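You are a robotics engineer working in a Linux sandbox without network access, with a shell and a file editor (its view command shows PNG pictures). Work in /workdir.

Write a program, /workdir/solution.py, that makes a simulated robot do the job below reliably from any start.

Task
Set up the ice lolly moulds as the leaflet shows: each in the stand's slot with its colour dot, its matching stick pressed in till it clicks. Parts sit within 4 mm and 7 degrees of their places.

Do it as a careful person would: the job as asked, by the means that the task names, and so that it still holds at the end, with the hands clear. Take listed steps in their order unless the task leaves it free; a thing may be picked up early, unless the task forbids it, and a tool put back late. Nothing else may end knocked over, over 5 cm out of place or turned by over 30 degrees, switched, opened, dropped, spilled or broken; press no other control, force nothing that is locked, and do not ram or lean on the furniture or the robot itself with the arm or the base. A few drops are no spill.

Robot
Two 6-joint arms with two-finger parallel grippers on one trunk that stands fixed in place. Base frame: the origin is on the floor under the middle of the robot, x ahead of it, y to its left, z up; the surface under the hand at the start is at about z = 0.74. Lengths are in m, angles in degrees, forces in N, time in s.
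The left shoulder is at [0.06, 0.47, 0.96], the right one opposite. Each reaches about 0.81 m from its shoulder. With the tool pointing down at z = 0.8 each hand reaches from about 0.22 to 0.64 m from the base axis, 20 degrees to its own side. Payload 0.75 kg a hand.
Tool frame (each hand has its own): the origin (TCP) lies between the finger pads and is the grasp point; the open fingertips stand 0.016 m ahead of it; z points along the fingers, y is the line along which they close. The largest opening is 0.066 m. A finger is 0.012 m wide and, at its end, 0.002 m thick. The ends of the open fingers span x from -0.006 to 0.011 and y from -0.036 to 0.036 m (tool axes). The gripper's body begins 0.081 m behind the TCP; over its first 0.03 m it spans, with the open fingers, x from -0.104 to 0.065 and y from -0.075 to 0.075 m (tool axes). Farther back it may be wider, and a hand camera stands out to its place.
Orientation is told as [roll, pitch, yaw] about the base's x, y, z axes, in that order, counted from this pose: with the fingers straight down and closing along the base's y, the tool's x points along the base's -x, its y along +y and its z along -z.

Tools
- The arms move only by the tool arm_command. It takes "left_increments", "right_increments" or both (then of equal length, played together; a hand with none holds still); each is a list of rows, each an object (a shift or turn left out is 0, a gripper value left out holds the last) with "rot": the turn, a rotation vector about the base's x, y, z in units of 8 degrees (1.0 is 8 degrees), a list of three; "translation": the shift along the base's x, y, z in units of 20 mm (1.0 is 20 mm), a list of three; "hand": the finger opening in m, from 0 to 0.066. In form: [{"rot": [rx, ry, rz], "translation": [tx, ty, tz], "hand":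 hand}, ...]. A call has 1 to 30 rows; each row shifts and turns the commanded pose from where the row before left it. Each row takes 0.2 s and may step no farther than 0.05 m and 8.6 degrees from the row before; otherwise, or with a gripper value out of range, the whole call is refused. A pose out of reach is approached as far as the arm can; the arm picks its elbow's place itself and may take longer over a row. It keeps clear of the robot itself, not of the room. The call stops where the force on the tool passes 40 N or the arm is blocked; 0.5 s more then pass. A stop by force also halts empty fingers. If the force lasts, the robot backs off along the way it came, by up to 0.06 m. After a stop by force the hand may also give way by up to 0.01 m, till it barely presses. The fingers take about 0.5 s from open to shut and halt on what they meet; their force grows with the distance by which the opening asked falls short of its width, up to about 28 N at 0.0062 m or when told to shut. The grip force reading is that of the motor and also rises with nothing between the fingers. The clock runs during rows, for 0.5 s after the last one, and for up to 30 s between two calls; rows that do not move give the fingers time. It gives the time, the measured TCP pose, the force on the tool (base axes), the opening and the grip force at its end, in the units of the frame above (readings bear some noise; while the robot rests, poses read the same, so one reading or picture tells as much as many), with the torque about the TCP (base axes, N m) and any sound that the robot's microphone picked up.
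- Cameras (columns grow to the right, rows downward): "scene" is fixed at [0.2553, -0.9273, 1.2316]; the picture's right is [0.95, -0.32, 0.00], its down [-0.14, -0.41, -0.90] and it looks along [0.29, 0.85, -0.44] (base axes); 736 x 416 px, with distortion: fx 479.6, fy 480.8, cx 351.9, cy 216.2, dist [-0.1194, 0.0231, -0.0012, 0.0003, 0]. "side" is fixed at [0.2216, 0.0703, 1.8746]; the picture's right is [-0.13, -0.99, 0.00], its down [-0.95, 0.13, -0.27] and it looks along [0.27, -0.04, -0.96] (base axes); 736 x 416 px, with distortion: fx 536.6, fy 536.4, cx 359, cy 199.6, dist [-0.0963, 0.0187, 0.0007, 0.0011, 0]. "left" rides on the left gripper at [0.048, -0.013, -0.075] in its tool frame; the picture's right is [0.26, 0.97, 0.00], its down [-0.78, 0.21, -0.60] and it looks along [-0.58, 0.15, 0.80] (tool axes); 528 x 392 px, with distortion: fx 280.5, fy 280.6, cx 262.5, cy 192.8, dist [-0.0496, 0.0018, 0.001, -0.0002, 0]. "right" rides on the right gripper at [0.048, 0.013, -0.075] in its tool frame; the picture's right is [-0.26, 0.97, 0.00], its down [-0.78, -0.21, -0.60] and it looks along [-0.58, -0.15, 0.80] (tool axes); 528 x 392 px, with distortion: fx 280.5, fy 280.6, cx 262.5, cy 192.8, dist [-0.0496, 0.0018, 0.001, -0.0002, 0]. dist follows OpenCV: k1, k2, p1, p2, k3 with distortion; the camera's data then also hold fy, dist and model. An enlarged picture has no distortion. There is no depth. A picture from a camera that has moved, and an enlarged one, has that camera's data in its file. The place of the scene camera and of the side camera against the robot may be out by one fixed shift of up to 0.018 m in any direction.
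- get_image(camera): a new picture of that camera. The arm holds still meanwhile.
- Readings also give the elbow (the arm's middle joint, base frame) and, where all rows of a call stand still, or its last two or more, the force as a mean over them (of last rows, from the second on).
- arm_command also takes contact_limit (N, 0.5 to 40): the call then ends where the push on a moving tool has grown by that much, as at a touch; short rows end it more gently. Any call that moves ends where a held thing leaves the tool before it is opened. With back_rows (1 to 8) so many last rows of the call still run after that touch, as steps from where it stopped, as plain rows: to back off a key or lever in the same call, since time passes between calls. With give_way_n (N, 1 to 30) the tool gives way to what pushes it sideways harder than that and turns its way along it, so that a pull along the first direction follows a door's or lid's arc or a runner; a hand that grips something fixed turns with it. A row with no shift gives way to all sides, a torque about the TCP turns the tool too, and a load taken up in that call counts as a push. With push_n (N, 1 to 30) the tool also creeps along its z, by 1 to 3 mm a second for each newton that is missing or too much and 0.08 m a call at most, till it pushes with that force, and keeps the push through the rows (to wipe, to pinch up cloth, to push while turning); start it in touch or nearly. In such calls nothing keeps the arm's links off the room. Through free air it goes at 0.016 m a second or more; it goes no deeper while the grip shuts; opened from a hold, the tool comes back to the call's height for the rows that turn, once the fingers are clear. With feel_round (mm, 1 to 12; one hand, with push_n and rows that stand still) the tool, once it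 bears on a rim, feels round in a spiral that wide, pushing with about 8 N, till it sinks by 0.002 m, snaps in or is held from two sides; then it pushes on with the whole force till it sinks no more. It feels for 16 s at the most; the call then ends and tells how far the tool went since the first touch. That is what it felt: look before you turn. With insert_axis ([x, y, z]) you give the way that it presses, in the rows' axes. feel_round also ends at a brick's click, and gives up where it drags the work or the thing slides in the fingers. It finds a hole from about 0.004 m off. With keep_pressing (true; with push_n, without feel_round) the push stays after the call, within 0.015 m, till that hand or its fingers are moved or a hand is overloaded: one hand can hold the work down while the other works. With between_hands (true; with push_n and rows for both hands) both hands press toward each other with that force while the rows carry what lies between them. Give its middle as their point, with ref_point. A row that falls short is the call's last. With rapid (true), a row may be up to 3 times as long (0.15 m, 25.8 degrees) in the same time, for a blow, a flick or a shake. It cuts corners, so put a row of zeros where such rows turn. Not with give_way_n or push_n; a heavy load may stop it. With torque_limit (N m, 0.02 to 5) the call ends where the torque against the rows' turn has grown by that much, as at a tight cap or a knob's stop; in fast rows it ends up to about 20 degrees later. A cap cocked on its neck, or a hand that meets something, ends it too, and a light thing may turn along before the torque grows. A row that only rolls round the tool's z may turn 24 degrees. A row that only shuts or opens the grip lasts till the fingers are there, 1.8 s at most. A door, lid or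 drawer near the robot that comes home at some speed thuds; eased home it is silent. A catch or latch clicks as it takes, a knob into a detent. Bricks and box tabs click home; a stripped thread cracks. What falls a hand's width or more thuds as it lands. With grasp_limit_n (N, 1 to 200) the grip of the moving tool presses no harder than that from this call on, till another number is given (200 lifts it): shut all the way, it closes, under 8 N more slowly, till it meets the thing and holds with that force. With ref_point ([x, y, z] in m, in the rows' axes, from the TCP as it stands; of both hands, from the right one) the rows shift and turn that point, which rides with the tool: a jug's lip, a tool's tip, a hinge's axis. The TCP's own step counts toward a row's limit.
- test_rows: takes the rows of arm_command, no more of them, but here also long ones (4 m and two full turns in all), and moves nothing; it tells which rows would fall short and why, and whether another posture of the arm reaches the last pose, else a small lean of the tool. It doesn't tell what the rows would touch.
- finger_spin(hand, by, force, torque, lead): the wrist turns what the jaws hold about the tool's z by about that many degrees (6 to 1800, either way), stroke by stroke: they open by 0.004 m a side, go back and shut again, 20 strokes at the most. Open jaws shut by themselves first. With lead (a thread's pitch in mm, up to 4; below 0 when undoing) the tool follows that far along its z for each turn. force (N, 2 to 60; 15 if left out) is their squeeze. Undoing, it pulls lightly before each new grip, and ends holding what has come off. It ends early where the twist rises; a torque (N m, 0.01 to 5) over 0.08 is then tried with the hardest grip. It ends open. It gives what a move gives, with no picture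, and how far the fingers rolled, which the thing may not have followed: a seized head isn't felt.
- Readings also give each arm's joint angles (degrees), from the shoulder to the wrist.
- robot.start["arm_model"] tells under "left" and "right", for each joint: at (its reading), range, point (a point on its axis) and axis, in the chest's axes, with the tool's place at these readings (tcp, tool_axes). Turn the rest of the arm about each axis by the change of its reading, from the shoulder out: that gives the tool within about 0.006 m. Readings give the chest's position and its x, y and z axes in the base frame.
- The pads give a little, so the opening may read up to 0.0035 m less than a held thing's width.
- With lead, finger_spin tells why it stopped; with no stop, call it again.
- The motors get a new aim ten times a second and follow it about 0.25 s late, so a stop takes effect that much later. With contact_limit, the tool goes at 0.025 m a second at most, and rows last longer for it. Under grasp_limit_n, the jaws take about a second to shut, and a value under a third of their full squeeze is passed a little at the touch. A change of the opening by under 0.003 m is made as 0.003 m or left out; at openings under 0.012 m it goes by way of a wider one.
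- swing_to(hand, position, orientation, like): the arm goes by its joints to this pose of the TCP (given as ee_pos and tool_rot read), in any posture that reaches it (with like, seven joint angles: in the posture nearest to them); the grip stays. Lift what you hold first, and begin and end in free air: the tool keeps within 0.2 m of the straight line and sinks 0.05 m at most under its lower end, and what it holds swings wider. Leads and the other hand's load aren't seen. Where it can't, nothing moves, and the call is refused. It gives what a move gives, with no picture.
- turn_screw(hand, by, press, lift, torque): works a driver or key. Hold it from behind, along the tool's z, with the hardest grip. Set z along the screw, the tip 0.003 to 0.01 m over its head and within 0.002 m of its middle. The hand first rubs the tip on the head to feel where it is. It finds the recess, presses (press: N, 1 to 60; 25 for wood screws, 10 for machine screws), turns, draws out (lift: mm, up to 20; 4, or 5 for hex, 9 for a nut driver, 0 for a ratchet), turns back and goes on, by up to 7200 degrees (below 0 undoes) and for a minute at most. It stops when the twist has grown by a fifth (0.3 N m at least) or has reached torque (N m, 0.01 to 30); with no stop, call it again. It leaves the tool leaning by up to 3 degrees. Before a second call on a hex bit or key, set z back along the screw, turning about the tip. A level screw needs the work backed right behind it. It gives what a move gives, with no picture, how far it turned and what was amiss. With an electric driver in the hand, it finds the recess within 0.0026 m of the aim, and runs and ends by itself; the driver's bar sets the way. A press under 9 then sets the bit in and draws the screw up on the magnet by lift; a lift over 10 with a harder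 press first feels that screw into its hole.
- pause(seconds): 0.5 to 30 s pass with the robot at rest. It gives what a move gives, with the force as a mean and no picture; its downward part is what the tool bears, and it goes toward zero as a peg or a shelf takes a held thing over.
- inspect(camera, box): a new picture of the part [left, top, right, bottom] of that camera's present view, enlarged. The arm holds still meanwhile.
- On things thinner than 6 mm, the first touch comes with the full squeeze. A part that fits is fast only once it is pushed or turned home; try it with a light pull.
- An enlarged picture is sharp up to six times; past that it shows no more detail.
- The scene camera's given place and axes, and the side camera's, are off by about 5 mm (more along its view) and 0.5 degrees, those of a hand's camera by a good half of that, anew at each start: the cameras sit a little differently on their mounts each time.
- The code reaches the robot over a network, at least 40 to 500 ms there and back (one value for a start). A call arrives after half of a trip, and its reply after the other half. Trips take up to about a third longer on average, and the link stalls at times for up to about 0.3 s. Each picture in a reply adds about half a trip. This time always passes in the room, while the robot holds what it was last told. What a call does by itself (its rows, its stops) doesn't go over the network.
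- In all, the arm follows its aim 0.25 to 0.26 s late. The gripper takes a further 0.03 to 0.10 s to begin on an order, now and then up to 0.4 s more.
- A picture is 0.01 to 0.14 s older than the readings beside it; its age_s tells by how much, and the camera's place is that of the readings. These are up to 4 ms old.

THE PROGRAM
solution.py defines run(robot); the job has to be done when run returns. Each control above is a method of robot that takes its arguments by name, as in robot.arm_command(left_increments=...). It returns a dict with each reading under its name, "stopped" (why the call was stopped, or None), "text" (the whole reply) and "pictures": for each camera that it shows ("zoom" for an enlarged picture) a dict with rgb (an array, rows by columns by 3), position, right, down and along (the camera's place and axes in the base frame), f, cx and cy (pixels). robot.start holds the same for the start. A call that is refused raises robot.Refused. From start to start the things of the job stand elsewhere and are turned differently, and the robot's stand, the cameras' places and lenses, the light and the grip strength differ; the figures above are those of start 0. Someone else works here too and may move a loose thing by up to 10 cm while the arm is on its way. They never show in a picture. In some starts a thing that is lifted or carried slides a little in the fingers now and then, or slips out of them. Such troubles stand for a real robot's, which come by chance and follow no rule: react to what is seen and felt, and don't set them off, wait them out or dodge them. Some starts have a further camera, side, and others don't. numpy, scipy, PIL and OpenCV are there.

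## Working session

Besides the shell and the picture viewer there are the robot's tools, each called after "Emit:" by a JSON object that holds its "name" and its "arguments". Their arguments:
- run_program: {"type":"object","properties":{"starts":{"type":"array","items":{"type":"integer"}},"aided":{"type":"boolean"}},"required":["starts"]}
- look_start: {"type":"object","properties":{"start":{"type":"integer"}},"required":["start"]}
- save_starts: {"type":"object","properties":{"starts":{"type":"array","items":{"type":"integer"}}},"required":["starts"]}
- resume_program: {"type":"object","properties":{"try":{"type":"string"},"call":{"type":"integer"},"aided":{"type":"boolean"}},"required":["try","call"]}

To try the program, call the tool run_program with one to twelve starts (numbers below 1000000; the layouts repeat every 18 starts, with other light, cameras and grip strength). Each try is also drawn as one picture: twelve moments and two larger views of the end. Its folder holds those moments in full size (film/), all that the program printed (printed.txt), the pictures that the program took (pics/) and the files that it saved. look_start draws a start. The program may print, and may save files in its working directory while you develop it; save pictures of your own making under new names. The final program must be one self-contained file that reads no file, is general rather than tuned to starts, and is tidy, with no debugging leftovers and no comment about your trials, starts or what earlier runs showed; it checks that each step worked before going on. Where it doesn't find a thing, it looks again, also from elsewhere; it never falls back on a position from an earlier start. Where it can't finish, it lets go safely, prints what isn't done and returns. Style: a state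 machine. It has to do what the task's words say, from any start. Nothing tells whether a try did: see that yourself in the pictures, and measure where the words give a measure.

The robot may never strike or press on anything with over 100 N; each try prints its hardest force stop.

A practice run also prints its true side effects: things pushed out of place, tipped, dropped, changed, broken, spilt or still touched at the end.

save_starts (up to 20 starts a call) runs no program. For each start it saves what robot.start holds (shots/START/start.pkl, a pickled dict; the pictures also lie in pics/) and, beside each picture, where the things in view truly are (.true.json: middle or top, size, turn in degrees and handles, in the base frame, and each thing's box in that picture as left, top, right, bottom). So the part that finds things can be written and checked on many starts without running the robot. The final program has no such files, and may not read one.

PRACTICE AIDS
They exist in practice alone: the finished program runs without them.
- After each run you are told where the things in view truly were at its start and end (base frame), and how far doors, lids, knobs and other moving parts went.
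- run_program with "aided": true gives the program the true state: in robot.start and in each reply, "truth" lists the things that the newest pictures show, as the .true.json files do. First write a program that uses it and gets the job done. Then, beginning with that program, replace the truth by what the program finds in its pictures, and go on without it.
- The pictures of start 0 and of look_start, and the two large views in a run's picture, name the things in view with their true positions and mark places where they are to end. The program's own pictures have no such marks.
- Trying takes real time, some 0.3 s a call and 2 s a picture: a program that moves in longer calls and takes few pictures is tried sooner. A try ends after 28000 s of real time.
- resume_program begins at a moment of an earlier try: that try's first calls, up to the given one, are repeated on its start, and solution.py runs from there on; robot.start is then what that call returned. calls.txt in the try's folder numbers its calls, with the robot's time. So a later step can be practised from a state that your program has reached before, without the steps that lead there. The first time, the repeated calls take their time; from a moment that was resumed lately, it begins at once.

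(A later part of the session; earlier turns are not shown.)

```bash
cd /workdir; ls; wc -l parts/*; cat build.py dev.py exp_log.py
```

```text
__pycache__
all13.sh
build.py
calib.pkl
dev.py
exp1.py
exp2.py
exp3.py
exp4.py
exp5.py
exp6.py
exp7.py
exp8.py
exp9.py
exp_head.py
exp_log.py
lib.py
mont.py
o1.txt
o2.txt
parts
pics
rough.pkl
runs
shots
show.py
solution.py
src
start0
t1.py
t10.py
t11.py
t12.py
t13.py
t14.py
t15.py
t16.py
t17.py
t18.py
t19.py
t2.py
t3.py
t4.py
t5.py
t6.py
t7.py
t8.py
t9.py
tile.py
worlds
   16 parts/00_head.py
   76 parts/10_geometry.py
   87 parts/20_arm_model.py
   48 parts/30_shapes.py
  313 parts/40_vision.py
  168 parts/50_arm.py
  154 parts/60_world.py
  235 parts/65_finding.py
  211 parts/70_planner.py
   95 parts/75_travel.py
  100 parts/80_scout.py
 1503 total
import glob,sys
src=''.join(open(f).read() for f in sorted(glob.glob('/workdir/parts/*.py')))
open('/workdir/lib.py','w').write(src)
if len(sys.argv)>1:
    open('/workdir/solution.py','w').write(src+''.join('\n\n'+open(f).read() for f in sys.argv[1:] if f!='final'))
import sys,pickle,json,time,glob
sys.path.insert(0,'/workdir')
from lib import *
from PIL import Image
np.set_printoptions(suppress=True,precision=1,linewidth=220)
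STARTS=list(range(36))+[1000,5001]
def start(s): return pickle.load(open(f'/workdir/shots/{s}/start.pkl','rb'))
def img(shot,g=1): return (np.clip(shot.rgb,0,1)**g*255).astype(np.uint8)
def dots(im,uv,c=(255,0,255),k=1):
    for q in uv*k+(k-1)/2:
        if 0<=q[0]<im.shape[1]-1 and 0<=q[1]<im.shape[0]-1: im[int(round(q[1])),int(round(q[0]))]=c
    return im
def montage(ims,cols,path='/workdir/pics/a.png',scale=1):
    h=max(i.shape[0] for i in ims); w=max(i.shape[1] for i in ims); M=np.zeros((-(-len(ims)//cols)*h,cols*w,3),np.uint8)
    for k,i in enumerate(ims): M[k//cols*h:k//cols*h+i.shape[0],k%cols*w:k%cols*w+i.shape[1]]=i
    if scale!=1: M=cv2.resize(M,None,fx=scale,fy=scale,interpolation=cv2.INTER_AREA)
    Image.fromarray(M).save(path)
import pickle,time
LOG=[]
np.set_printoptions(suppress=True,precision=1,linewidth=200)
class Rec:
    def __init__(s,robot): s.r=robot; s.start=robot.start; s.Refused=robot.Refused; s.last=robot.start; LOG.append(('start',{},robot.start))
    def __getattr__(s,n):
        f=getattr(s.r,n)
        def g(**k):
            r=f(**k); LOG.append((n,k,r))
            if 'left_ee_pos' in r: s.last=r
            return r
        return g
def dump(): pickle.dump(LOG,open('log.pkl','wb'))
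def extra(r): return [l for l in r['text'].split('\n') if not any(l.startswith(p) for p in ('left_','right_','chest','t:','left joints','right joints'))]
```

```bash
cd /workdir; cat parts/00_head.py parts/10_geometry.py parts/20_arm_model.py parts/30_shapes.py
```

```text
"""Set up the ice lolly moulds: every mould into the slot with its dot, then every stick pressed home."""
import itertools
from dataclasses import dataclass, field

import cv2
import numpy as np
from scipy.optimize import least_squares
from scipy.spatial.transform import Rotation

MM = 1e-3
DEG = np.pi / 180
TABLE = 0.74
HANDS = ("left", "right")
OTHER = {"left": "right", "right": "left"}
SIDE = {"left": 1, "right": -1}
UP = np.array([0.0, 0.0, 1.0])


# ---------------------------------------------------------------- geometry

def about(axis, degrees):
    """Rotation (or a stack of them) about the base axis 0, 1 or 2."""
    angle = np.asarray(degrees, float) * DEG
    R = np.zeros(angle.shape + (3, 3))
    i, j = (axis + 1) % 3, (axis + 2) % 3
    R[..., axis, axis] = 1
    R[..., i, i] = R[..., j, j] = np.cos(angle)
    R[..., j, i] = np.sin(angle)
    R[..., i, j] = -np.sin(angle)
    return R


def pose(R=np.eye(3), p=(0, 0, 0)):
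    R, p = np.asarray(R, float), np.asarray(p, float)
    T = np.zeros(np.broadcast_shapes(R.shape[:-2], p.shape[:-1]) + (4, 4))
    T[..., :3, :3], T[..., :3, 3], T[..., 3, 3] = R, p, 1
    return T


def inverse(T):
    R = np.swapaxes(T[..., :3, :3], -1, -2)
    return pose(R, -(R @ T[..., :3, 3:])[..., 0])


def apply(T, points):
    return np.asarray(points) @ np.swapaxes(T[..., :3, :3], -1, -2) + T[..., None, :3, 3]


def shifted(T, by):
    return pose(T[..., :3, :3], T[..., :3, 3] + by)


def nudged(T, step):
    """T shifted by step[:3] (mm) and turned about its own origin by step[3:] (degrees), in base axes."""
    turn = cv2.Rodrigues(np.asarray(step[3:], float) * DEG)[0]
    return pose(turn @ T[:3, :3], T[:3, 3] + np.asarray(step[:3]) * MM)


def difference(A, B):
    """The step that nudges B onto A."""
    turn = Rotation.from_matrix(A[:3, :3] @ B[:3, :3].T).as_rotvec()
    return np.r_[(A[:3, 3] - B[:3, 3]) / MM, turn / DEG]


def apart(A, B):
    """Distance (mm) and angle (degrees) between two poses."""
    step = difference(A, B)
    return np.linalg.norm(step[:3]), np.linalg.norm(step[3:])


def between(A, B, share):
    return nudged(A, difference(B, A) * share)


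def unit(v):
    return v / np.maximum(np.linalg.norm(v, axis=-1, keepdims=True), 1e-12)


def heading(v):
    return np.arctan2(v[..., 1], v[..., 0]) / DEG


def wrapped(degrees):
    return (degrees + 180) % 360 - 180


def belief(shift, turn, axes=np.eye(3)):
    """Information matrix of a pose known to within shift (mm) and turn (degrees) along the given axes."""
    information = np.zeros((6, 6))
    information[:3, :3] = axes / np.square(shift) @ axes.T
    information[3:, 3:] = axes / np.square(turn) @ axes.T
    return information


# ---------------------------------------------------------------- the arms' build

UPPER_ARM, UPPER_ARM_BEND = np.hypot(0.30, 0.06), np.arctan2(0.06, 0.30) / DEG
FOREARM, TOOL_LENGTH = 0.30, 0.1997
JOINT_LOW = np.array([-175.0, -104, 2, -175, -105, -175])
JOINT_HIGH = np.array([175.0, 70, 178, 175, 126, 175])
POINTING_DOWN = np.diag([-1.0, 1, -1])
WRIST_TO_TOOL = about(1, 90)
WIDE_OPEN = 0.066


def shoulder(hand):
    return np.array([0.06, 0.47 * SIDE[hand], 0.96])


def aim(azimuth, lean, roll=0):
    """Tool leaning from straight down toward the azimuth; at roll 0 the camera is on its under side."""
    return about(2, azimuth) @ about(1, -np.asarray(lean)) @ POINTING_DOWN @ about(2, roll)


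def links(hand, q):
    """Elbow, wrist, tool pose and the six joint axes for joint angles q (degrees, may be a stack)."""
    q, sign = np.moveaxis(np.asarray(q, float), -1, 0), -SIDE[hand]
    swivel = about(2, sign * q[0])
    elbow = shoulder(hand) + (swivel @ about(1, q[1] + UPPER_ARM_BEND))[..., 2] * UPPER_ARM
    forearm = swivel @ about(1, q[1] + q[2] - 90)
    wrist = elbow + forearm[..., 0] * FOREARM
    rolled = forearm @ about(0, sign * q[3])
    R = rolled @ about(1, q[4]) @ about(0, sign * q[5]) @ WRIST_TO_TOOL
    axes = (sign * swivel[..., 2], swivel[..., 1], swivel[..., 1], sign * forearm[..., 0], rolled[..., 1],
            sign * R[..., 2])
    return elbow, wrist, pose(R, wrist + TOOL_LENGTH * R[..., 2]), axes


def tool_pose(hand, q):
    return links(hand, q)[2]


def joints_for(hand, T, bend=1):
    """Joint angles for tool poses with the wrist bent the given way; NaN where out of reach."""
    sign = -SIDE[hand]
    wrist = T[..., :3, 3] - TOOL_LENGTH * T[..., :3, 2] - shoulder(hand)
    reach = np.linalg.norm(wrist, axis=-1)
    swivel, rise = heading(wrist), np.arcsin(wrist[..., 2] / reach) / DEG
    with np.errstate(invalid="ignore"):
        at_shoulder = np.arccos((UPPER_ARM ** 2 + reach ** 2 - FOREARM ** 2) / (2 * UPPER_ARM * reach)) / DEG
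        at_wrist = np.arccos((FOREARM ** 2 + reach ** 2 - UPPER_ARM ** 2) / (2 * FOREARM * reach)) / DEG
    forearm = about(2, swivel) @ about(1, at_wrist - rise)
    M = np.swapaxes(forearm, -1, -2) @ T[..., :3, :3] @ WRIST_TO_TOOL.T
    return np.stack([sign * swivel, 90 - rise - at_shoulder - UPPER_ARM_BEND,
                     at_shoulder + at_wrist + UPPER_ARM_BEND,
                     sign * np.arctan2(bend * M[..., 1, 0], -bend * M[..., 2, 0]) / DEG,
                     bend * np.arccos(np.clip(M[..., 0, 0], -1, 1)) / DEG,
                     sign * np.arctan2(bend * M[..., 0, 1], bend * M[..., 0, 2]) / DEG], -1)


def joints_near(hand, T, q):
    options = [joints_for(hand, T, bend) for bend in (1, -1)]
    return min(options, key=lambda option: np.abs(option - q).max())


def gravity_load(hand, q):
    """Torque (N m) that the arm's own weight puts on each joint."""
    elbow, wrist, tool, axes = links(hand, q)
    origins = (shoulder(hand), shoulder(hand), elbow, wrist, wrist, wrist)
    masses = ((0.8, 1, 0.3 * shoulder(hand) + 0.7 * elbow), (0.6, 2, 0.45 * elbow + 0.55 * wrist),
              (0.9, 5, wrist + tool[..., :3, :3] @ [-0.008, 0, 0.09]))
    return np.stack([sum((np.cross(centre - origins[j], -9.81 * mass * UP) * axes[j]).sum(-1)
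                         for mass, last, centre in masses if last >= j) for j in range(6)], -1)


def friction_band(hand, q):
    """Middle and half width (degrees) of the band by which each joint may trail its command."""
    load = gravity_load(hand, q)
    return (np.array([0, -0.2, -0.3, 0, 0, 0]) - load * [0, 0.162, 0, 0.5, 0.4, 0],
            np.array([0.17, 0.5, 0.5, 0.18, 0.24, 0.22]) + np.abs(load) * [0, 0.096, 0, 0.3, 0, 0])


def read_pose(reply, hand):
    turn = Rotation.from_euler("xyz", reply[hand + "_tool_rot"], degrees=True).as_matrix()
    return pose(turn @ POINTING_DOWN, reply[hand + "_ee_pos"])


def read_joints(reply, hand):
    return np.delete(np.array(reply[hand + "_joint angles"], float), 2)


# ---------------------------------------------------------------- the things' shapes (convex pieces, z up)

HUES = {"green": 115, "red": 0, "blue": 217, "yellow": 48, "purple": 275, "orange": 22}
SLOT_PLACES = (np.arange(6) - 2.5) * 0.052
STAND_SIZE = np.array([0.328, 0.084, 0.044])
DOT_OFFSET = -0.0323


def ring(half_x, half_y, z, corners=32):
    """A rounded rectangle, sizes in mm."""
    angle = np.arange(corners) * 2 * np.pi / corners
    c, s = np.cos(angle), np.sin(angle)
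    radius = (np.abs(c) ** 5 + np.abs(s) ** 5) ** -0.2
    return np.c_[half_x * radius * c, half_y * radius * s, np.full(corners, z)] * MM


def tab(half_x, half_y, root, end, radius):
    """A flat tongue along z with a rounded end, sizes in mm."""
    angle, way = np.linspace(0, np.pi / 2, 5), np.sign(end - root)
    y = np.r_[half_y, half_y - radius + radius * np.cos(angle)]
    z = np.r_[root, end - way * radius * (1 - np.sin(angle))]
    return np.vstack([np.c_[np.full(6, sx * half_x), sy * y, z] for sx in (1, -1) for sy in (1, -1)]) * MM


SOLIDS = {
    "mould": [np.vstack([ring(15.5, 23.5, 37.5), ring(11.5, 19.5, -37.5)])],
    "stick": [np.vstack([ring(17.8, 25.8, 5), ring(17.8, 25.8, 8)]),
              np.vstack([ring(13.5, 21, 5), ring(13.5, 21, 4), ring(10, 18.7, -2)]),
              tab(4.5, 11, 8, 47, 8), tab(2, 5.25, -2, -47, 5)],
}

FINGER_SECTIONS = ((15.3, -1.2, 8.6, -0.3, 1.5), (-28.7, -16.6, 17.3, 3.8, 21.2), (-50, -25, 29, 5.8, 25.5))


def fingers(opening, sections=FINGER_SECTIONS):
    """Both fingers in the tool frame, from cross sections (z, x from, x to, inner y, outer y) in mm."""
    corners = np.array([(x, y, z) for z, *box in sections for x in box[:2] for y in box[2:]]) * MM
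    return [(corners + [0, opening / 2, 0]) * [1, side, 1] for side in (1, -1)]


PINCH = np.array([3.7, 0, 9]) * MM
HALF_TURN = pose(about(2, [0, 180]))
RESTS = {"mould": {"upright": np.eye(3), "flat": about(1, 87), "edgewise": about(1, 87) @ about(2, 90),
                   "upside down": about(1, 180)},
         "stick": {"flat": about(1, 109), "propped": about(1, 97), "edgewise": about(1, 114) @ about(2, 90),
                   "blade down": about(1, 72), "leaning": about(1, 52), "upright": np.eye(3)}}
```

```bash
cd /workdir; cat parts/40_vision.py parts/50_arm.py
```

```text
# ---------------------------------------------------------------- pictures and model fitting

def ramp(value, edge, width):
    return np.clip((value - edge) / width + 0.5, 0, 1)


def sample(image, points):
    return cv2.remap(image, points.astype(np.float32), None, cv2.INTER_LINEAR, borderMode=cv2.BORDER_REPLICATE)


def grown(mask, pixels):
    disc = cv2.getStructuringElement(cv2.MORPH_ELLIPSE, (2 * pixels + 1, 2 * pixels + 1))
    return cv2.dilate(mask.astype(np.uint8), disc) > 0


def draw(canvas, outlines, offset=(0, 0)):
    for points in outlines:
        hull = cv2.convexHull(np.clip(points - offset, -2e4, 2e4).astype(np.float32))
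        cv2.fillConvexPoly(canvas, np.round(hull * 16).astype(np.int32), 1, shift=4)
    return canvas


def camera_pose(picture):
    u, _, vt = np.linalg.svd(np.array([picture["right"], picture["down"], picture["along"]]).T)
    return pose(u @ vt, picture["position"])


class Shot:
    """An undistorted picture with the pose of its camera and a mask of what may hide things."""

    def __init__(self, picture, gains=(1, 1, 1)):
        self.focal = np.array([picture["f"], picture.get("fy", picture["f"])])
        self.middle = np.array([picture["cx"], picture["cy"]])
        self.size = np.array(picture["rgb"].shape[1::-1])
        K = np.array([[self.focal[0], 0, self.middle[0]], [0, self.focal[1], self.middle[1]], [0, 0, 1]])
        distortion = np.array(picture.get("dist", np.zeros(5)), float)
        maps = cv2.initUndistortRectifyMap(K, distortion, None, K, tuple(map(int, self.size)), cv2.CV_32FC1)
        self.raw = cv2.remap(np.ascontiguousarray(picture["rgb"]), *maps, cv2.INTER_CUBIC,
                             borderMode=cv2.BORDER_REPLICATE)
        self.T = camera_pose(picture)
        self.develop(gains)

    def develop(self, gains):
        self.rgb = self.raw.astype(np.float32) / 255 * np.float32(gains)
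        self.hue, self.saturation, self.value = cv2.split(cv2.cvtColor(self.rgb, cv2.COLOR_RGB2HSV))
        wood = (np.abs(self.hue - 32) < 12) & (np.abs(self.saturation - 0.4) < 0.17) & (self.value > 0.25)
        self.wood_saturation = np.clip(np.median(self.saturation[wood]), 0.3, 0.45) if wood.sum() > 3000 else 0.38
        self.blind = (self.value < 0.3) & (self.saturation * self.value < 0.085)
        self.tints = {}

    def local(self, points):
        return (np.asarray(points) - self.T[:3, 3]) @ self.T[:3, :3]

    def project(self, points):
        local = self.local(points)
        return local[..., :2] / np.maximum(local[..., 2:], 0.004) * self.focal + self.middle

    def shows(self, points, border=3):
        pixels = self.project(points)
        inside = (pixels > border) & (pixels < self.size - 1 - border)
        return inside.all(-1) & (self.local(points)[..., 2] > 0.02)

    def on_level(self, pixels, height):
        """Where the rays through the pixels meet the level plane at that height."""
        flat = (np.asarray(pixels) - self.middle) / self.focal
        rays = np.concatenate([flat, np.ones_like(flat[..., :1])], -1) @ self.T[:3, :3].T
        return self.T[:3, 3] + rays * (height - self.T[2, 3]) / np.minimum(rays[..., 2:], -0.02)

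    def silhouette(self, solids, T=np.eye(4)):
        canvas = np.zeros(self.size[::-1], np.uint8)
        ahead = [apply(T, solid) for solid in solids if self.local(apply(T, solid))[:, 2].min() > 0]
        return draw(canvas, [self.project(points) for points in ahead]) > 0

    def tint(self, colour):
        """How much each pixel looks like the plastic of that colour, from 0 to 1."""
        if colour not in self.tints:
            below, above = {"red": (25, 12), "orange": (10, 14), "yellow": (12, 20), "blue": (17, 28)}.get(
                colour, (30, 35))
            warm = self.wood_saturation + 0.22
            least = {"red": 0.4, "orange": warm, "yellow": warm - 0.04, "blue": 0.42}.get(colour, 0.3)
            off = wrapped(self.hue - HUES[colour])
            self.tints[colour] = (ramp(off, -below, 5) * ramp(-off, -above, 5) * ramp(self.saturation, least, 0.16)
                                  * ramp(self.saturation * self.value, 0.06, 0.04)).astype(np.float32)
        return self.tints[colour]


def white_balance(shots):
    """Gains that make the brightest nearly neutral things in these shots white."""
    pixels = np.vstack([cv2.blur(shot.raw, (5, 5))[::3, ::3].reshape(-1, 3) for shot in shots]) / 255
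    least, most = pixels.min(1), pixels.max(1)
    pale = (most < 0.96) & (least > 0.55 * most) & (least > 0.35)
    if pale.sum() < 500:
        return np.ones(3)
    white = pixels[pale & (least >= np.percentile(least[pale], 80))]
    return np.clip(np.median(white[:, 1:2] / white, 0), 0.85, 1.2)


def outline(shot, solids, T, spacing=2.5):
    """Points on the silhouette of convex solids at pose T (own frame) and their outward normals in the picture."""
    hulls = []
    for solid in solids:
        pixels = shot.project(apply(T, solid))
        order = cv2.convexHull(pixels.astype(np.float32), returnPoints=False)[:, 0]
        sides = np.roll(pixels[order], -1, 0) - pixels[order]
        hulls.append((solid[order], pixels[order], sides, unit(sides[:, ::-1] * [1, -1])))
    found = []
    for k, (corners, pixels, sides, normals) in enumerate(hulls):
        marks = np.r_[0, np.cumsum(np.linalg.norm(sides, axis=1))]
        count = int(np.clip(marks[-1] / spacing, 8, 250))
        place = np.interp(marks[-1] * np.arange(count) / count, marks, np.arange(len(marks))) % len(sides)
        side, share = place.astype(int), (place % 1)[:, None]
        points = corners[side] * (1 - share) + np.roll(corners, -1, 0)[side] * share
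        seen, free = shot.project(apply(T, points)), np.ones(len(side), bool)
        for _, other, _, outward in hulls[:k] + hulls[k + 1:]:
            free &= (seen @ outward.T - (other * outward).sum(1)).max(1) > 1.5
        found.append((points[free], normals[side][free]))
    return np.vstack([points for points, _ in found]), np.vstack([normals for _, normals in found])


def find_edges(shot, image, T, points, normals, reach, least, blind=None):
    """Look along each normal for the place where image drops. Rows: point, pixel, normal, hidden beyond."""
    inside = shot.shows(apply(T, points), 2)
    points, normals = points[inside], normals[inside]
    if not len(points):
        return np.zeros((0, 8))
    pixels, steps = shot.project(apply(T, points)), np.arange(-reach - 2.5, reach + 2.6, 0.5)
    total = np.cumsum(sample(image, pixels[:, None] + steps[:, None] * normals[:, None]), 1)
    drop, offsets = (2 * total[:, 4:-4] - total[:, :-8] - total[:, 8:]) / 4, steps[4:-4] + 0.25
    best = np.argmax(np.minimum(drop, 3 * least) * np.exp(-0.5 * (offsets / reach) ** 2) + 0.5 * drop, 1)
    strong = (drop[np.arange(len(best)), best] > least) & (np.abs(offsets[best]) < reach)
    pixels = pixels + offsets[best, None] * normals
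    fine = np.arange(-2, 2.1, 0.25)
    colours = sample(shot.rgb, pixels[:, None] + fine[:, None] * normals[:, None])
    slope = np.square(colours[:, 4:] - colours[:, :-4]).sum(-1) ** 2 + 1e-12
    pixels = pixels + (slope @ fine[2:-2] / slope.sum(1))[:, None] * normals
    strong &= ((pixels > 3) & (pixels < shot.size - 4)).all(1)
    cover = (shot.blind if blind is None else blind).astype(np.float32)
    hidden = sample(cover, pixels[:, None] + np.array([[1.5], [3.5]]) * normals[:, None]).max(1) > 0.5
    return np.c_[points, pixels, normals, hidden][strong]


@dataclass
class Fit:
    T: np.ndarray
    information: np.ndarray
    support: int
    score: float = 0.0
    area: int = 0


def fit_pose(shot, measure, start, prior, reaches, expected=None):
    """Robust fit of a pose to the edges that measure(T, reach) finds, drawn toward the expected pose by prior."""
    T, information, support = start, np.zeros((6, 6)), 0
    expected = start if expected is None else expected
    for reach in reaches:
        edges = measure(T, reach)
        points, pixels, normals, hidden = edges[:, :3], edges[:, 3:5], edges[:, 5:7], edges[:, 7] > 0
        scale = max(0.6, reach / 4)
        for _ in range(3):
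            world = apply(T, points)
            local = shot.local(world)
            depth = np.maximum(local[:, 2:], 0.004)
            error = ((shot.project(world) - pixels) * normals).sum(1)
            across = normals * shot.focal / depth
            pull = np.c_[across, -(across * local[:, :2]).sum(1, keepdims=True) / depth] @ shot.T[:3, :3].T
            J = np.c_[pull * MM, np.cross(world - T[:3, 3], pull) * DEG]
            weight = ~(hidden & (error > 0)) / (1 + (error / scale) ** 2) / (2.5 * scale) ** 2
            information = J.T @ (J * weight[:, None])
            step = np.linalg.solve(information + prior, -J.T @ (weight * error) - prior @ difference(T, expected))
            T, support = nudged(T, step), int(((np.abs(error) < 1.5 * scale) & ~hidden).sum())
    return Fit(T, information, support)


def finger_fit(shot, opening):
    """Pose of the tool from its fingers' edges; the shot's camera pose is to be given in the tool frame."""
    darkness, nothing = -np.log(np.maximum(shot.value, 0.25)), np.zeros_like(shot.blind)

    def measure(T, reach):
        points, normals = outline(shot, fingers(opening, FINGER_SECTIONS[:2]), T)
        ends = points[:, 2] > -0.012
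        return find_edges(shot, darkness, T, points[ends], normals[ends], reach, 0.2, nothing)

    starts = [pose(p=np.array(shift) * MM) for shift in itertools.product((-3, 3), (-2, 2), (0,))]
    return max((fit_pose(shot, measure, start, belief([3] * 3, [0.25] * 3), (12, 8, 5, 3, 3), np.eye(4))
                for start in starts), key=lambda fit: fit.support)


def level_edges(shot, image, T, points, outward, reach, least, blind=None):
    """find_edges for points on level edges, whose outward directions are given in the thing's frame."""
    pixels = shot.project(apply(T, points))
    along = shot.project(apply(T, points + np.cross(UP, outward) * 1e-4)) - pixels
    normals = unit(along[:, ::-1] * [1, -1])
    normals *= np.sign(((shot.project(apply(T, points + outward * 1e-4)) - pixels) * normals).sum(1))[:, None]
    edges = find_edges(shot, image, T, points, normals, reach, least, blind)
    return edges[edges[:, 7] == 0]


def rectangle_rim(half_x, half_y, z):
    """Points round a level rectangle and their outward directions."""
    points, outward = [], []
    for way in np.array([[1.0, 0, 0], [-1, 0, 0], [0, 1, 0], [0, -1, 0]]):
        half = np.array([half_x, half_y, 0])
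        along = np.cross(UP, way) * half
        share = np.linspace(-0.94, 0.94, int(np.linalg.norm(along) / 0.003))
        points.append(way * half + share[:, None] * along + z * UP)
        outward.append(np.tile(way, (len(share), 1)))
    return np.vstack(points), np.vstack(outward)


def circle(radius, count=16):
    return about(2, np.arange(count) * 360 / count)[:, :, 0] * radius


def facing(shot, T, points, outward):
    """Cosine between each outward direction and the way to the camera."""
    return (unit(apply(inverse(T), shot.T[None, :3, 3]) - points) * outward).sum(1)


def dots_in(shot):
    """Small coloured spots on white: (colour, pixel)."""
    found = []
    for colour in HUES:
        count, labels, stats, centres = cv2.connectedComponentsWithStats((shot.tint(colour) > 0.5).astype(np.uint8))
        for k in range(1, count):
            width, height, area = stats[k, 2:]
            if 12 < area < 2500 and area > 0.5 * width * height:
                around = centres[k] + circle(1)[None, :, :2] * (np.array([width, height]) / 2 + 2.5)
                if np.median(sample(shot.saturation, around)) < 0.22 and np.median(sample(shot.value, around)) > 0.3:
                    found.append((colour, centres[k]))
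    return found


def dot_row(shot):
    """The stand's row of dots, if at least four show: their colours, their pixels and their places."""
    dots = dots_in(shot)
    places = np.array([shot.on_level(pixel, TABLE + STAND_SIZE[2]) for _, pixel in dots]).reshape(-1, 3)
    best = []
    for first, second in itertools.permutations(range(len(dots)), 2):
        pitch = places[second] - places[first]
        if pitch[1] < 0 and abs(np.linalg.norm(pitch) - 0.052) < 0.009:
            row = [first, second]
            while len(row) < 6:
                miss = np.linalg.norm(places - (2 * places[row[-1]] - places[row[-2]]), axis=1)
                if miss.min() > 0.007 or dots[miss.argmin()][0] in [dots[k][0] for k in row]:
                    break
                row.append(miss.argmin())
            best = max(best, row, key=len)
    return [(dots[k][0], places[k]) for k in best] if len(best) >= 4 else []


def stand_fit(shot, order, start, prior, wide=False):
    """Pose of the stand's top from its dots, slots and edges."""
    white = cv2.GaussianBlur(np.log(shot.rgb.min(2) + 0.08), (0, 0), 0.6)
    plastic = grown(np.maximum.reduce([shot.tint(colour) for colour in HUES]) > 0.5, 1) | shot.blind
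    slot = ring(14.95, 22.9, 0)
    into_slot = unit(np.cross(UP, np.roll(slot, -1, 0) - np.roll(slot, 1, 0)))
    slots = np.vstack([slot + [x, 0, 0] for x in SLOT_PLACES])
    into_slots = np.tile(into_slot, (6, 1))
    rim, outward = rectangle_rim(*STAND_SIZE[:2] / 2, 0)
    dots = np.c_[SLOT_PLACES, np.full(6, DOT_OFFSET), np.zeros(6)]

    def measure(T, reach):
        near, far = facing(shot, T, slots, into_slots) < -0.03, facing(shot, T, rim, outward) < -0.03
        edges = [level_edges(shot, white, T, slots[near], into_slots[near], reach, 0.05, plastic),
                 level_edges(shot, white, T, rim[far], outward[far], reach, 0.05, plastic)]
        for colour, dot in zip(order, dots):
            edges.append(level_edges(shot, shot.tint(colour), T, dot + circle(0.0062), circle(1), reach, 0.35))
        return np.vstack(edges)

    starts = [start]
    if wide:
        seen = dots_in(shot)
        pairs = [(dot, pixel) for colour, dot in zip(order, dots) for name, pixel in seen if name == colour
                 and np.linalg.norm(shot.on_level(pixel, start[2, 3]) - apply(start, dot[None])[0]) < 0.045]
        if len(pairs) >= 2:
            points, pixels = map(np.array, zip(*pairs))
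            drawn = np.linalg.cholesky(prior).T
            step = least_squares(lambda x: np.r_[(shot.project(apply(nudged(start, x), points)) - pixels).ravel(),
                                                 drawn @ x], np.zeros(6), loss="soft_l1").x
            hinge = nudged(start, step) @ pose(p=(0, DOT_OFFSET, 0))
            starts += [hinge @ pose(about(0, tip)) @ pose(p=(0, -DOT_OFFSET, 0)) for tip in (-3, 0, 3)]
    return max((fit_pose(shot, measure, T, prior, (6, 4, 3, 2.5), start) for T in starts), key=lambda fit: fit.support)


def evidence(shot, colour, blind):
    """Per pixel: 1 for the colour, 0 where it may be hidden, -1 where it is plainly absent."""
    tint = shot.tint(colour)
    return tint - (1 - tint) * np.where(blind, 0.05, 1).astype(np.float32)


def hiding(shot, colour):
    """Pixels behind which a part of that colour may go on unseen."""
    others = np.maximum.reduce([shot.tint(name) for name in HUES if name != colour]) > 0.5
    return shot.blind | others


def part_fit(shot, kind, colour, start, prior, reaches=(14, 10, 7, 5, 3, 3), blind=None, expected=None):
    """Fit a part's outline. The score tells how well the colour fills the outline and ends at it (at most 1)."""
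    tint = shot.tint(colour)
    blind = hiding(shot, colour) if blind is None else blind
    blind = blind & (tint < 0.5)

    def measure(T, reach):
        return find_edges(shot, tint, T, *outline(shot, SOLIDS[kind], T), reach, 0.35, blind)

    fit = fit_pose(shot, measure, start, prior, reaches, expected)
    mask = shot.silhouette(SOLIDS[kind], fit.T)
    seen, rim = mask & ~blind, grown(mask, 5) & ~grown(mask, 1)
    fit.area = int(seen.sum())
    fit.score = (tint[seen].sum() - tint[rim].sum()) / max(fit.area, 30)
    return fit


# ---------------------------------------------------------------- calibrated arms

class Stopped(Exception):
    """A move ended early: on a touch, or because the held part left the fingers."""


class Arm:
    """One arm. Poses given and returned are true ones; joint angles are those that the motors read."""

    ERROR_SPREAD = np.array([1.5, 1, 1, 2.5, 2, 3, 4, 4, 3, 0.4, 0.4, 0.7, 0.7, 0.7, 0.3, 0.3, 0.3])

    def __init__(self, robot, hand):
        self.robot, self.hand = robot, hand
        self.given_mount = inverse(read_pose(robot.start, hand)) @ camera_pose(robot.start["pictures"][hand])
        self.mount, self.mount_shifts = self.given_mount, []
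        self.errors = np.zeros(len(self.ERROR_SPREAD))
        self.gains = np.ones(3)
        self.command = self.held = self.in_hand = None
        self.take(robot.start)

    def take(self, reply):
        self.reply = reply
        self.q = joints_near(self.hand, read_pose(reply, self.hand), read_joints(reply, self.hand))
        if np.isnan(self.q).any():
            self.q = read_joints(reply, self.hand)
        self.opening = reply[self.hand + "_opening"]

    def footing(self, errors):
        base = pose(p=shoulder(self.hand))
        return nudged(base, np.r_[errors[6:11], 0]) @ inverse(base)

    def pose_at(self, q, errors=None):
        errors = self.errors if errors is None else errors
        return self.footing(errors) @ tool_pose(self.hand, q + errors[:6])

    def joints(self, T):
        return joints_for(self.hand, inverse(self.footing(self.errors)) @ T) - self.errors[:6]

    def camera_at(self, q, errors=None):
        errors = self.errors if errors is None else errors
        return self.pose_at(q, errors) @ nudged(np.eye(4), errors[11:]) @ self.mount

    @property
    def T(self):
        return self.pose_at(self.q)

    def look(self, picture=None):
        """A picture from the hand's camera; with empty, wide open fingers it also refines the camera's mount."""
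        picture = picture or self.robot.get_image(camera=self.hand)["pictures"][self.hand]
        shot = Shot(picture, self.gains)
        q = joints_near(self.hand, shot.T @ inverse(self.given_mount), self.q)
        self.q = self.q if np.isnan(q).any() else q
        if len(self.mount_shifts) < 5 and self.opening > WIDE_OPEN - 0.001:
            shot.T = self.given_mount
            fit = finger_fit(shot, WIDE_OPEN)
            if fit.support > 80:
                self.mount_shifts.append(difference(fit.T, np.eye(4)))
                self.mount = inverse(nudged(np.eye(4), np.median(self.mount_shifts, 0))) @ self.given_mount
        shot.T, shot.arm, shot.q = self.camera_at(self.q), self, self.q
        shot.blind |= grown(shot.silhouette(fingers(self.opening, FINGER_SECTIONS[:2]), self.T), 2) & (
            shot.saturation < 0.4) & (shot.value < 0.55)
        return shot

    def balance(self, shots):
        self.gains = white_balance(shots)
        for shot in shots:
            blind = shot.blind
            shot.develop(self.gains)
            shot.blind |= blind

    def fix_command(self):
        """Make the commanded pose a known one, without moving."""
        q = self.q + friction_band(self.hand, self.q)[0]
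        T = tool_pose(self.hand, q)
        angles = Rotation.from_matrix(T[:3, :3] @ POINTING_DOWN).as_euler("xyz", degrees=True)
        self.take(self.robot.swing_to(hand=self.hand, position=T[:3, 3].tolist(), orientation=angles.tolist(),
                                      like=np.insert(q, 2, 0).tolist()))
        self.command = T

    def rows_to(self, q):
        """Rows that take the commanded pose to these commanded joint angles."""
        target = tool_pose(self.hand, q)
        step, self.command = difference(target, self.command), target
        count = int(max(np.linalg.norm(step[:3]) / 48, np.linalg.norm(step[3:]) / 8.4)) + 1
        return [{"translation": (step[:3] / count / 20).tolist(), "rot": (step[3:] / count / 8).tolist()}] * count

    def play(self, rows, **options):
        for first in range(0, len(rows), 30):
            self.take(self.robot.arm_command(**{self.hand + "_increments": rows[first:first + 30]}, **options))
            if self.reply["stopped"] or "out of reach" in self.reply["text"]:
                self.command = None
                raise Stopped(self.reply["stopped"] or "a pose was out of reach")

    def follow(self, legs, opening=None, **options):
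        """Go through stacks of joint angles, each joint commanded ahead by what its friction holds it back."""
        if self.command is None:
            self.fix_command()
        rows, last = [], self.q
        for leg in legs:
            way = np.clip(np.diff(np.vstack([last, leg]), axis=0) * len(leg) / 0.12, -1, 1)
            middle, half = friction_band(self.hand, leg)
            rows += [row for q in leg + middle + half * way for row in self.rows_to(q)] + [{}]
            last = leg[-1]
        if opening is not None:
            rows[0] = dict(rows[0], hand=float(opening))
        self.play(rows + [{}], **options)

    def line(self, A, B, step=10):
        """Joint angles along the straight way between two poses, step mm apart."""
        distance, angle = apart(A, B)
        count = int(max(distance / step, angle / 5)) + 1
        return self.joints(np.array([between(A, B, (k + 1) / count) for k in range(count)]))

    def glide(self, *poses, step=10, **options):
        legs = [self.line(A, B, step) for A, B in zip((self.T,) + poses, poses)]
        if any(np.isnan(leg).any() for leg in legs):
            raise Stopped("out of reach")
        self.follow(legs, **options)

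    def settle(self, T, within=1.2):
        for _ in range(2):
            if apart(self.T, T)[0] > within:
                self.glide(T)

    def grip(self, opening, force=200):
        self.play([{"hand": float(opening)}, {}], grasp_limit_n=force)


class Calibration:
    """Finds the arms' errors and the stand's place together, from all the views of the stand."""

    SLACK = np.diag([0.5] * 3 + [0.2] * 3) ** 2

    def __init__(self, arms, stand):
        self.arms, self.stands, self.views = list(arms), [stand], []

    def add(self, shot, fit):
        information = fit.information @ np.linalg.inv(np.eye(6) + self.SLACK @ fit.information)
        values, vectors = np.linalg.eigh((information + information.T) / 2)
        self.views.append((shot.arm, shot.q, inverse(shot.T) @ fit.T, (vectors * np.sqrt(np.abs(values))).T,
                           len(self.stands) - 1))

    def solve(self):
        size = len(Arm.ERROR_SPREAD)
        groups = [(k, [np.array(column) for column in zip(*[view[1:] for view in self.views if view[0] is arm])])
                  for k, arm in enumerate(self.arms) if any(view[0] is arm for view in self.views)]

        def stands(x):
            places = x[2 * size:].reshape(-1, 3)
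            return pose(about(2, places[:, 2]), np.c_[places[:, :2] * MM, np.full(len(places), TABLE + STAND_SIZE[2])])

        def misfit(x):
            terms = [x[:2 * size] / np.tile(Arm.ERROR_SPREAD, 2)]
            for k, (q, seen, weights, which) in groups:
                found, wanted = self.arms[k].camera_at(q, x[k * size:(k + 1) * size]) @ seen, stands(x)[which]
                turn = Rotation.from_matrix(found[:, :3, :3] @ wanted[:, :3, :3].transpose(0, 2, 1)).as_rotvec()
                error = np.c_[(found[:, :3, 3] - wanted[:, :3, 3]) / MM, turn / DEG]
                error = (weights @ error[..., None])[..., 0]
                terms.append((error / (1 + np.square(error).sum(1, keepdims=True) / 12) ** 0.25).ravel())
            return np.concatenate(terms)

        start = [arm.errors for arm in self.arms] + [np.r_[T[:2, 3] / MM, heading(T[:, 0])] for T in self.stands]
        x = least_squares(misfit, np.concatenate(start), max_nfev=25).x
        for k, arm in enumerate(self.arms):
            arm.errors = x[k * size:(k + 1) * size]
        self.stands = list(stands(x))
```

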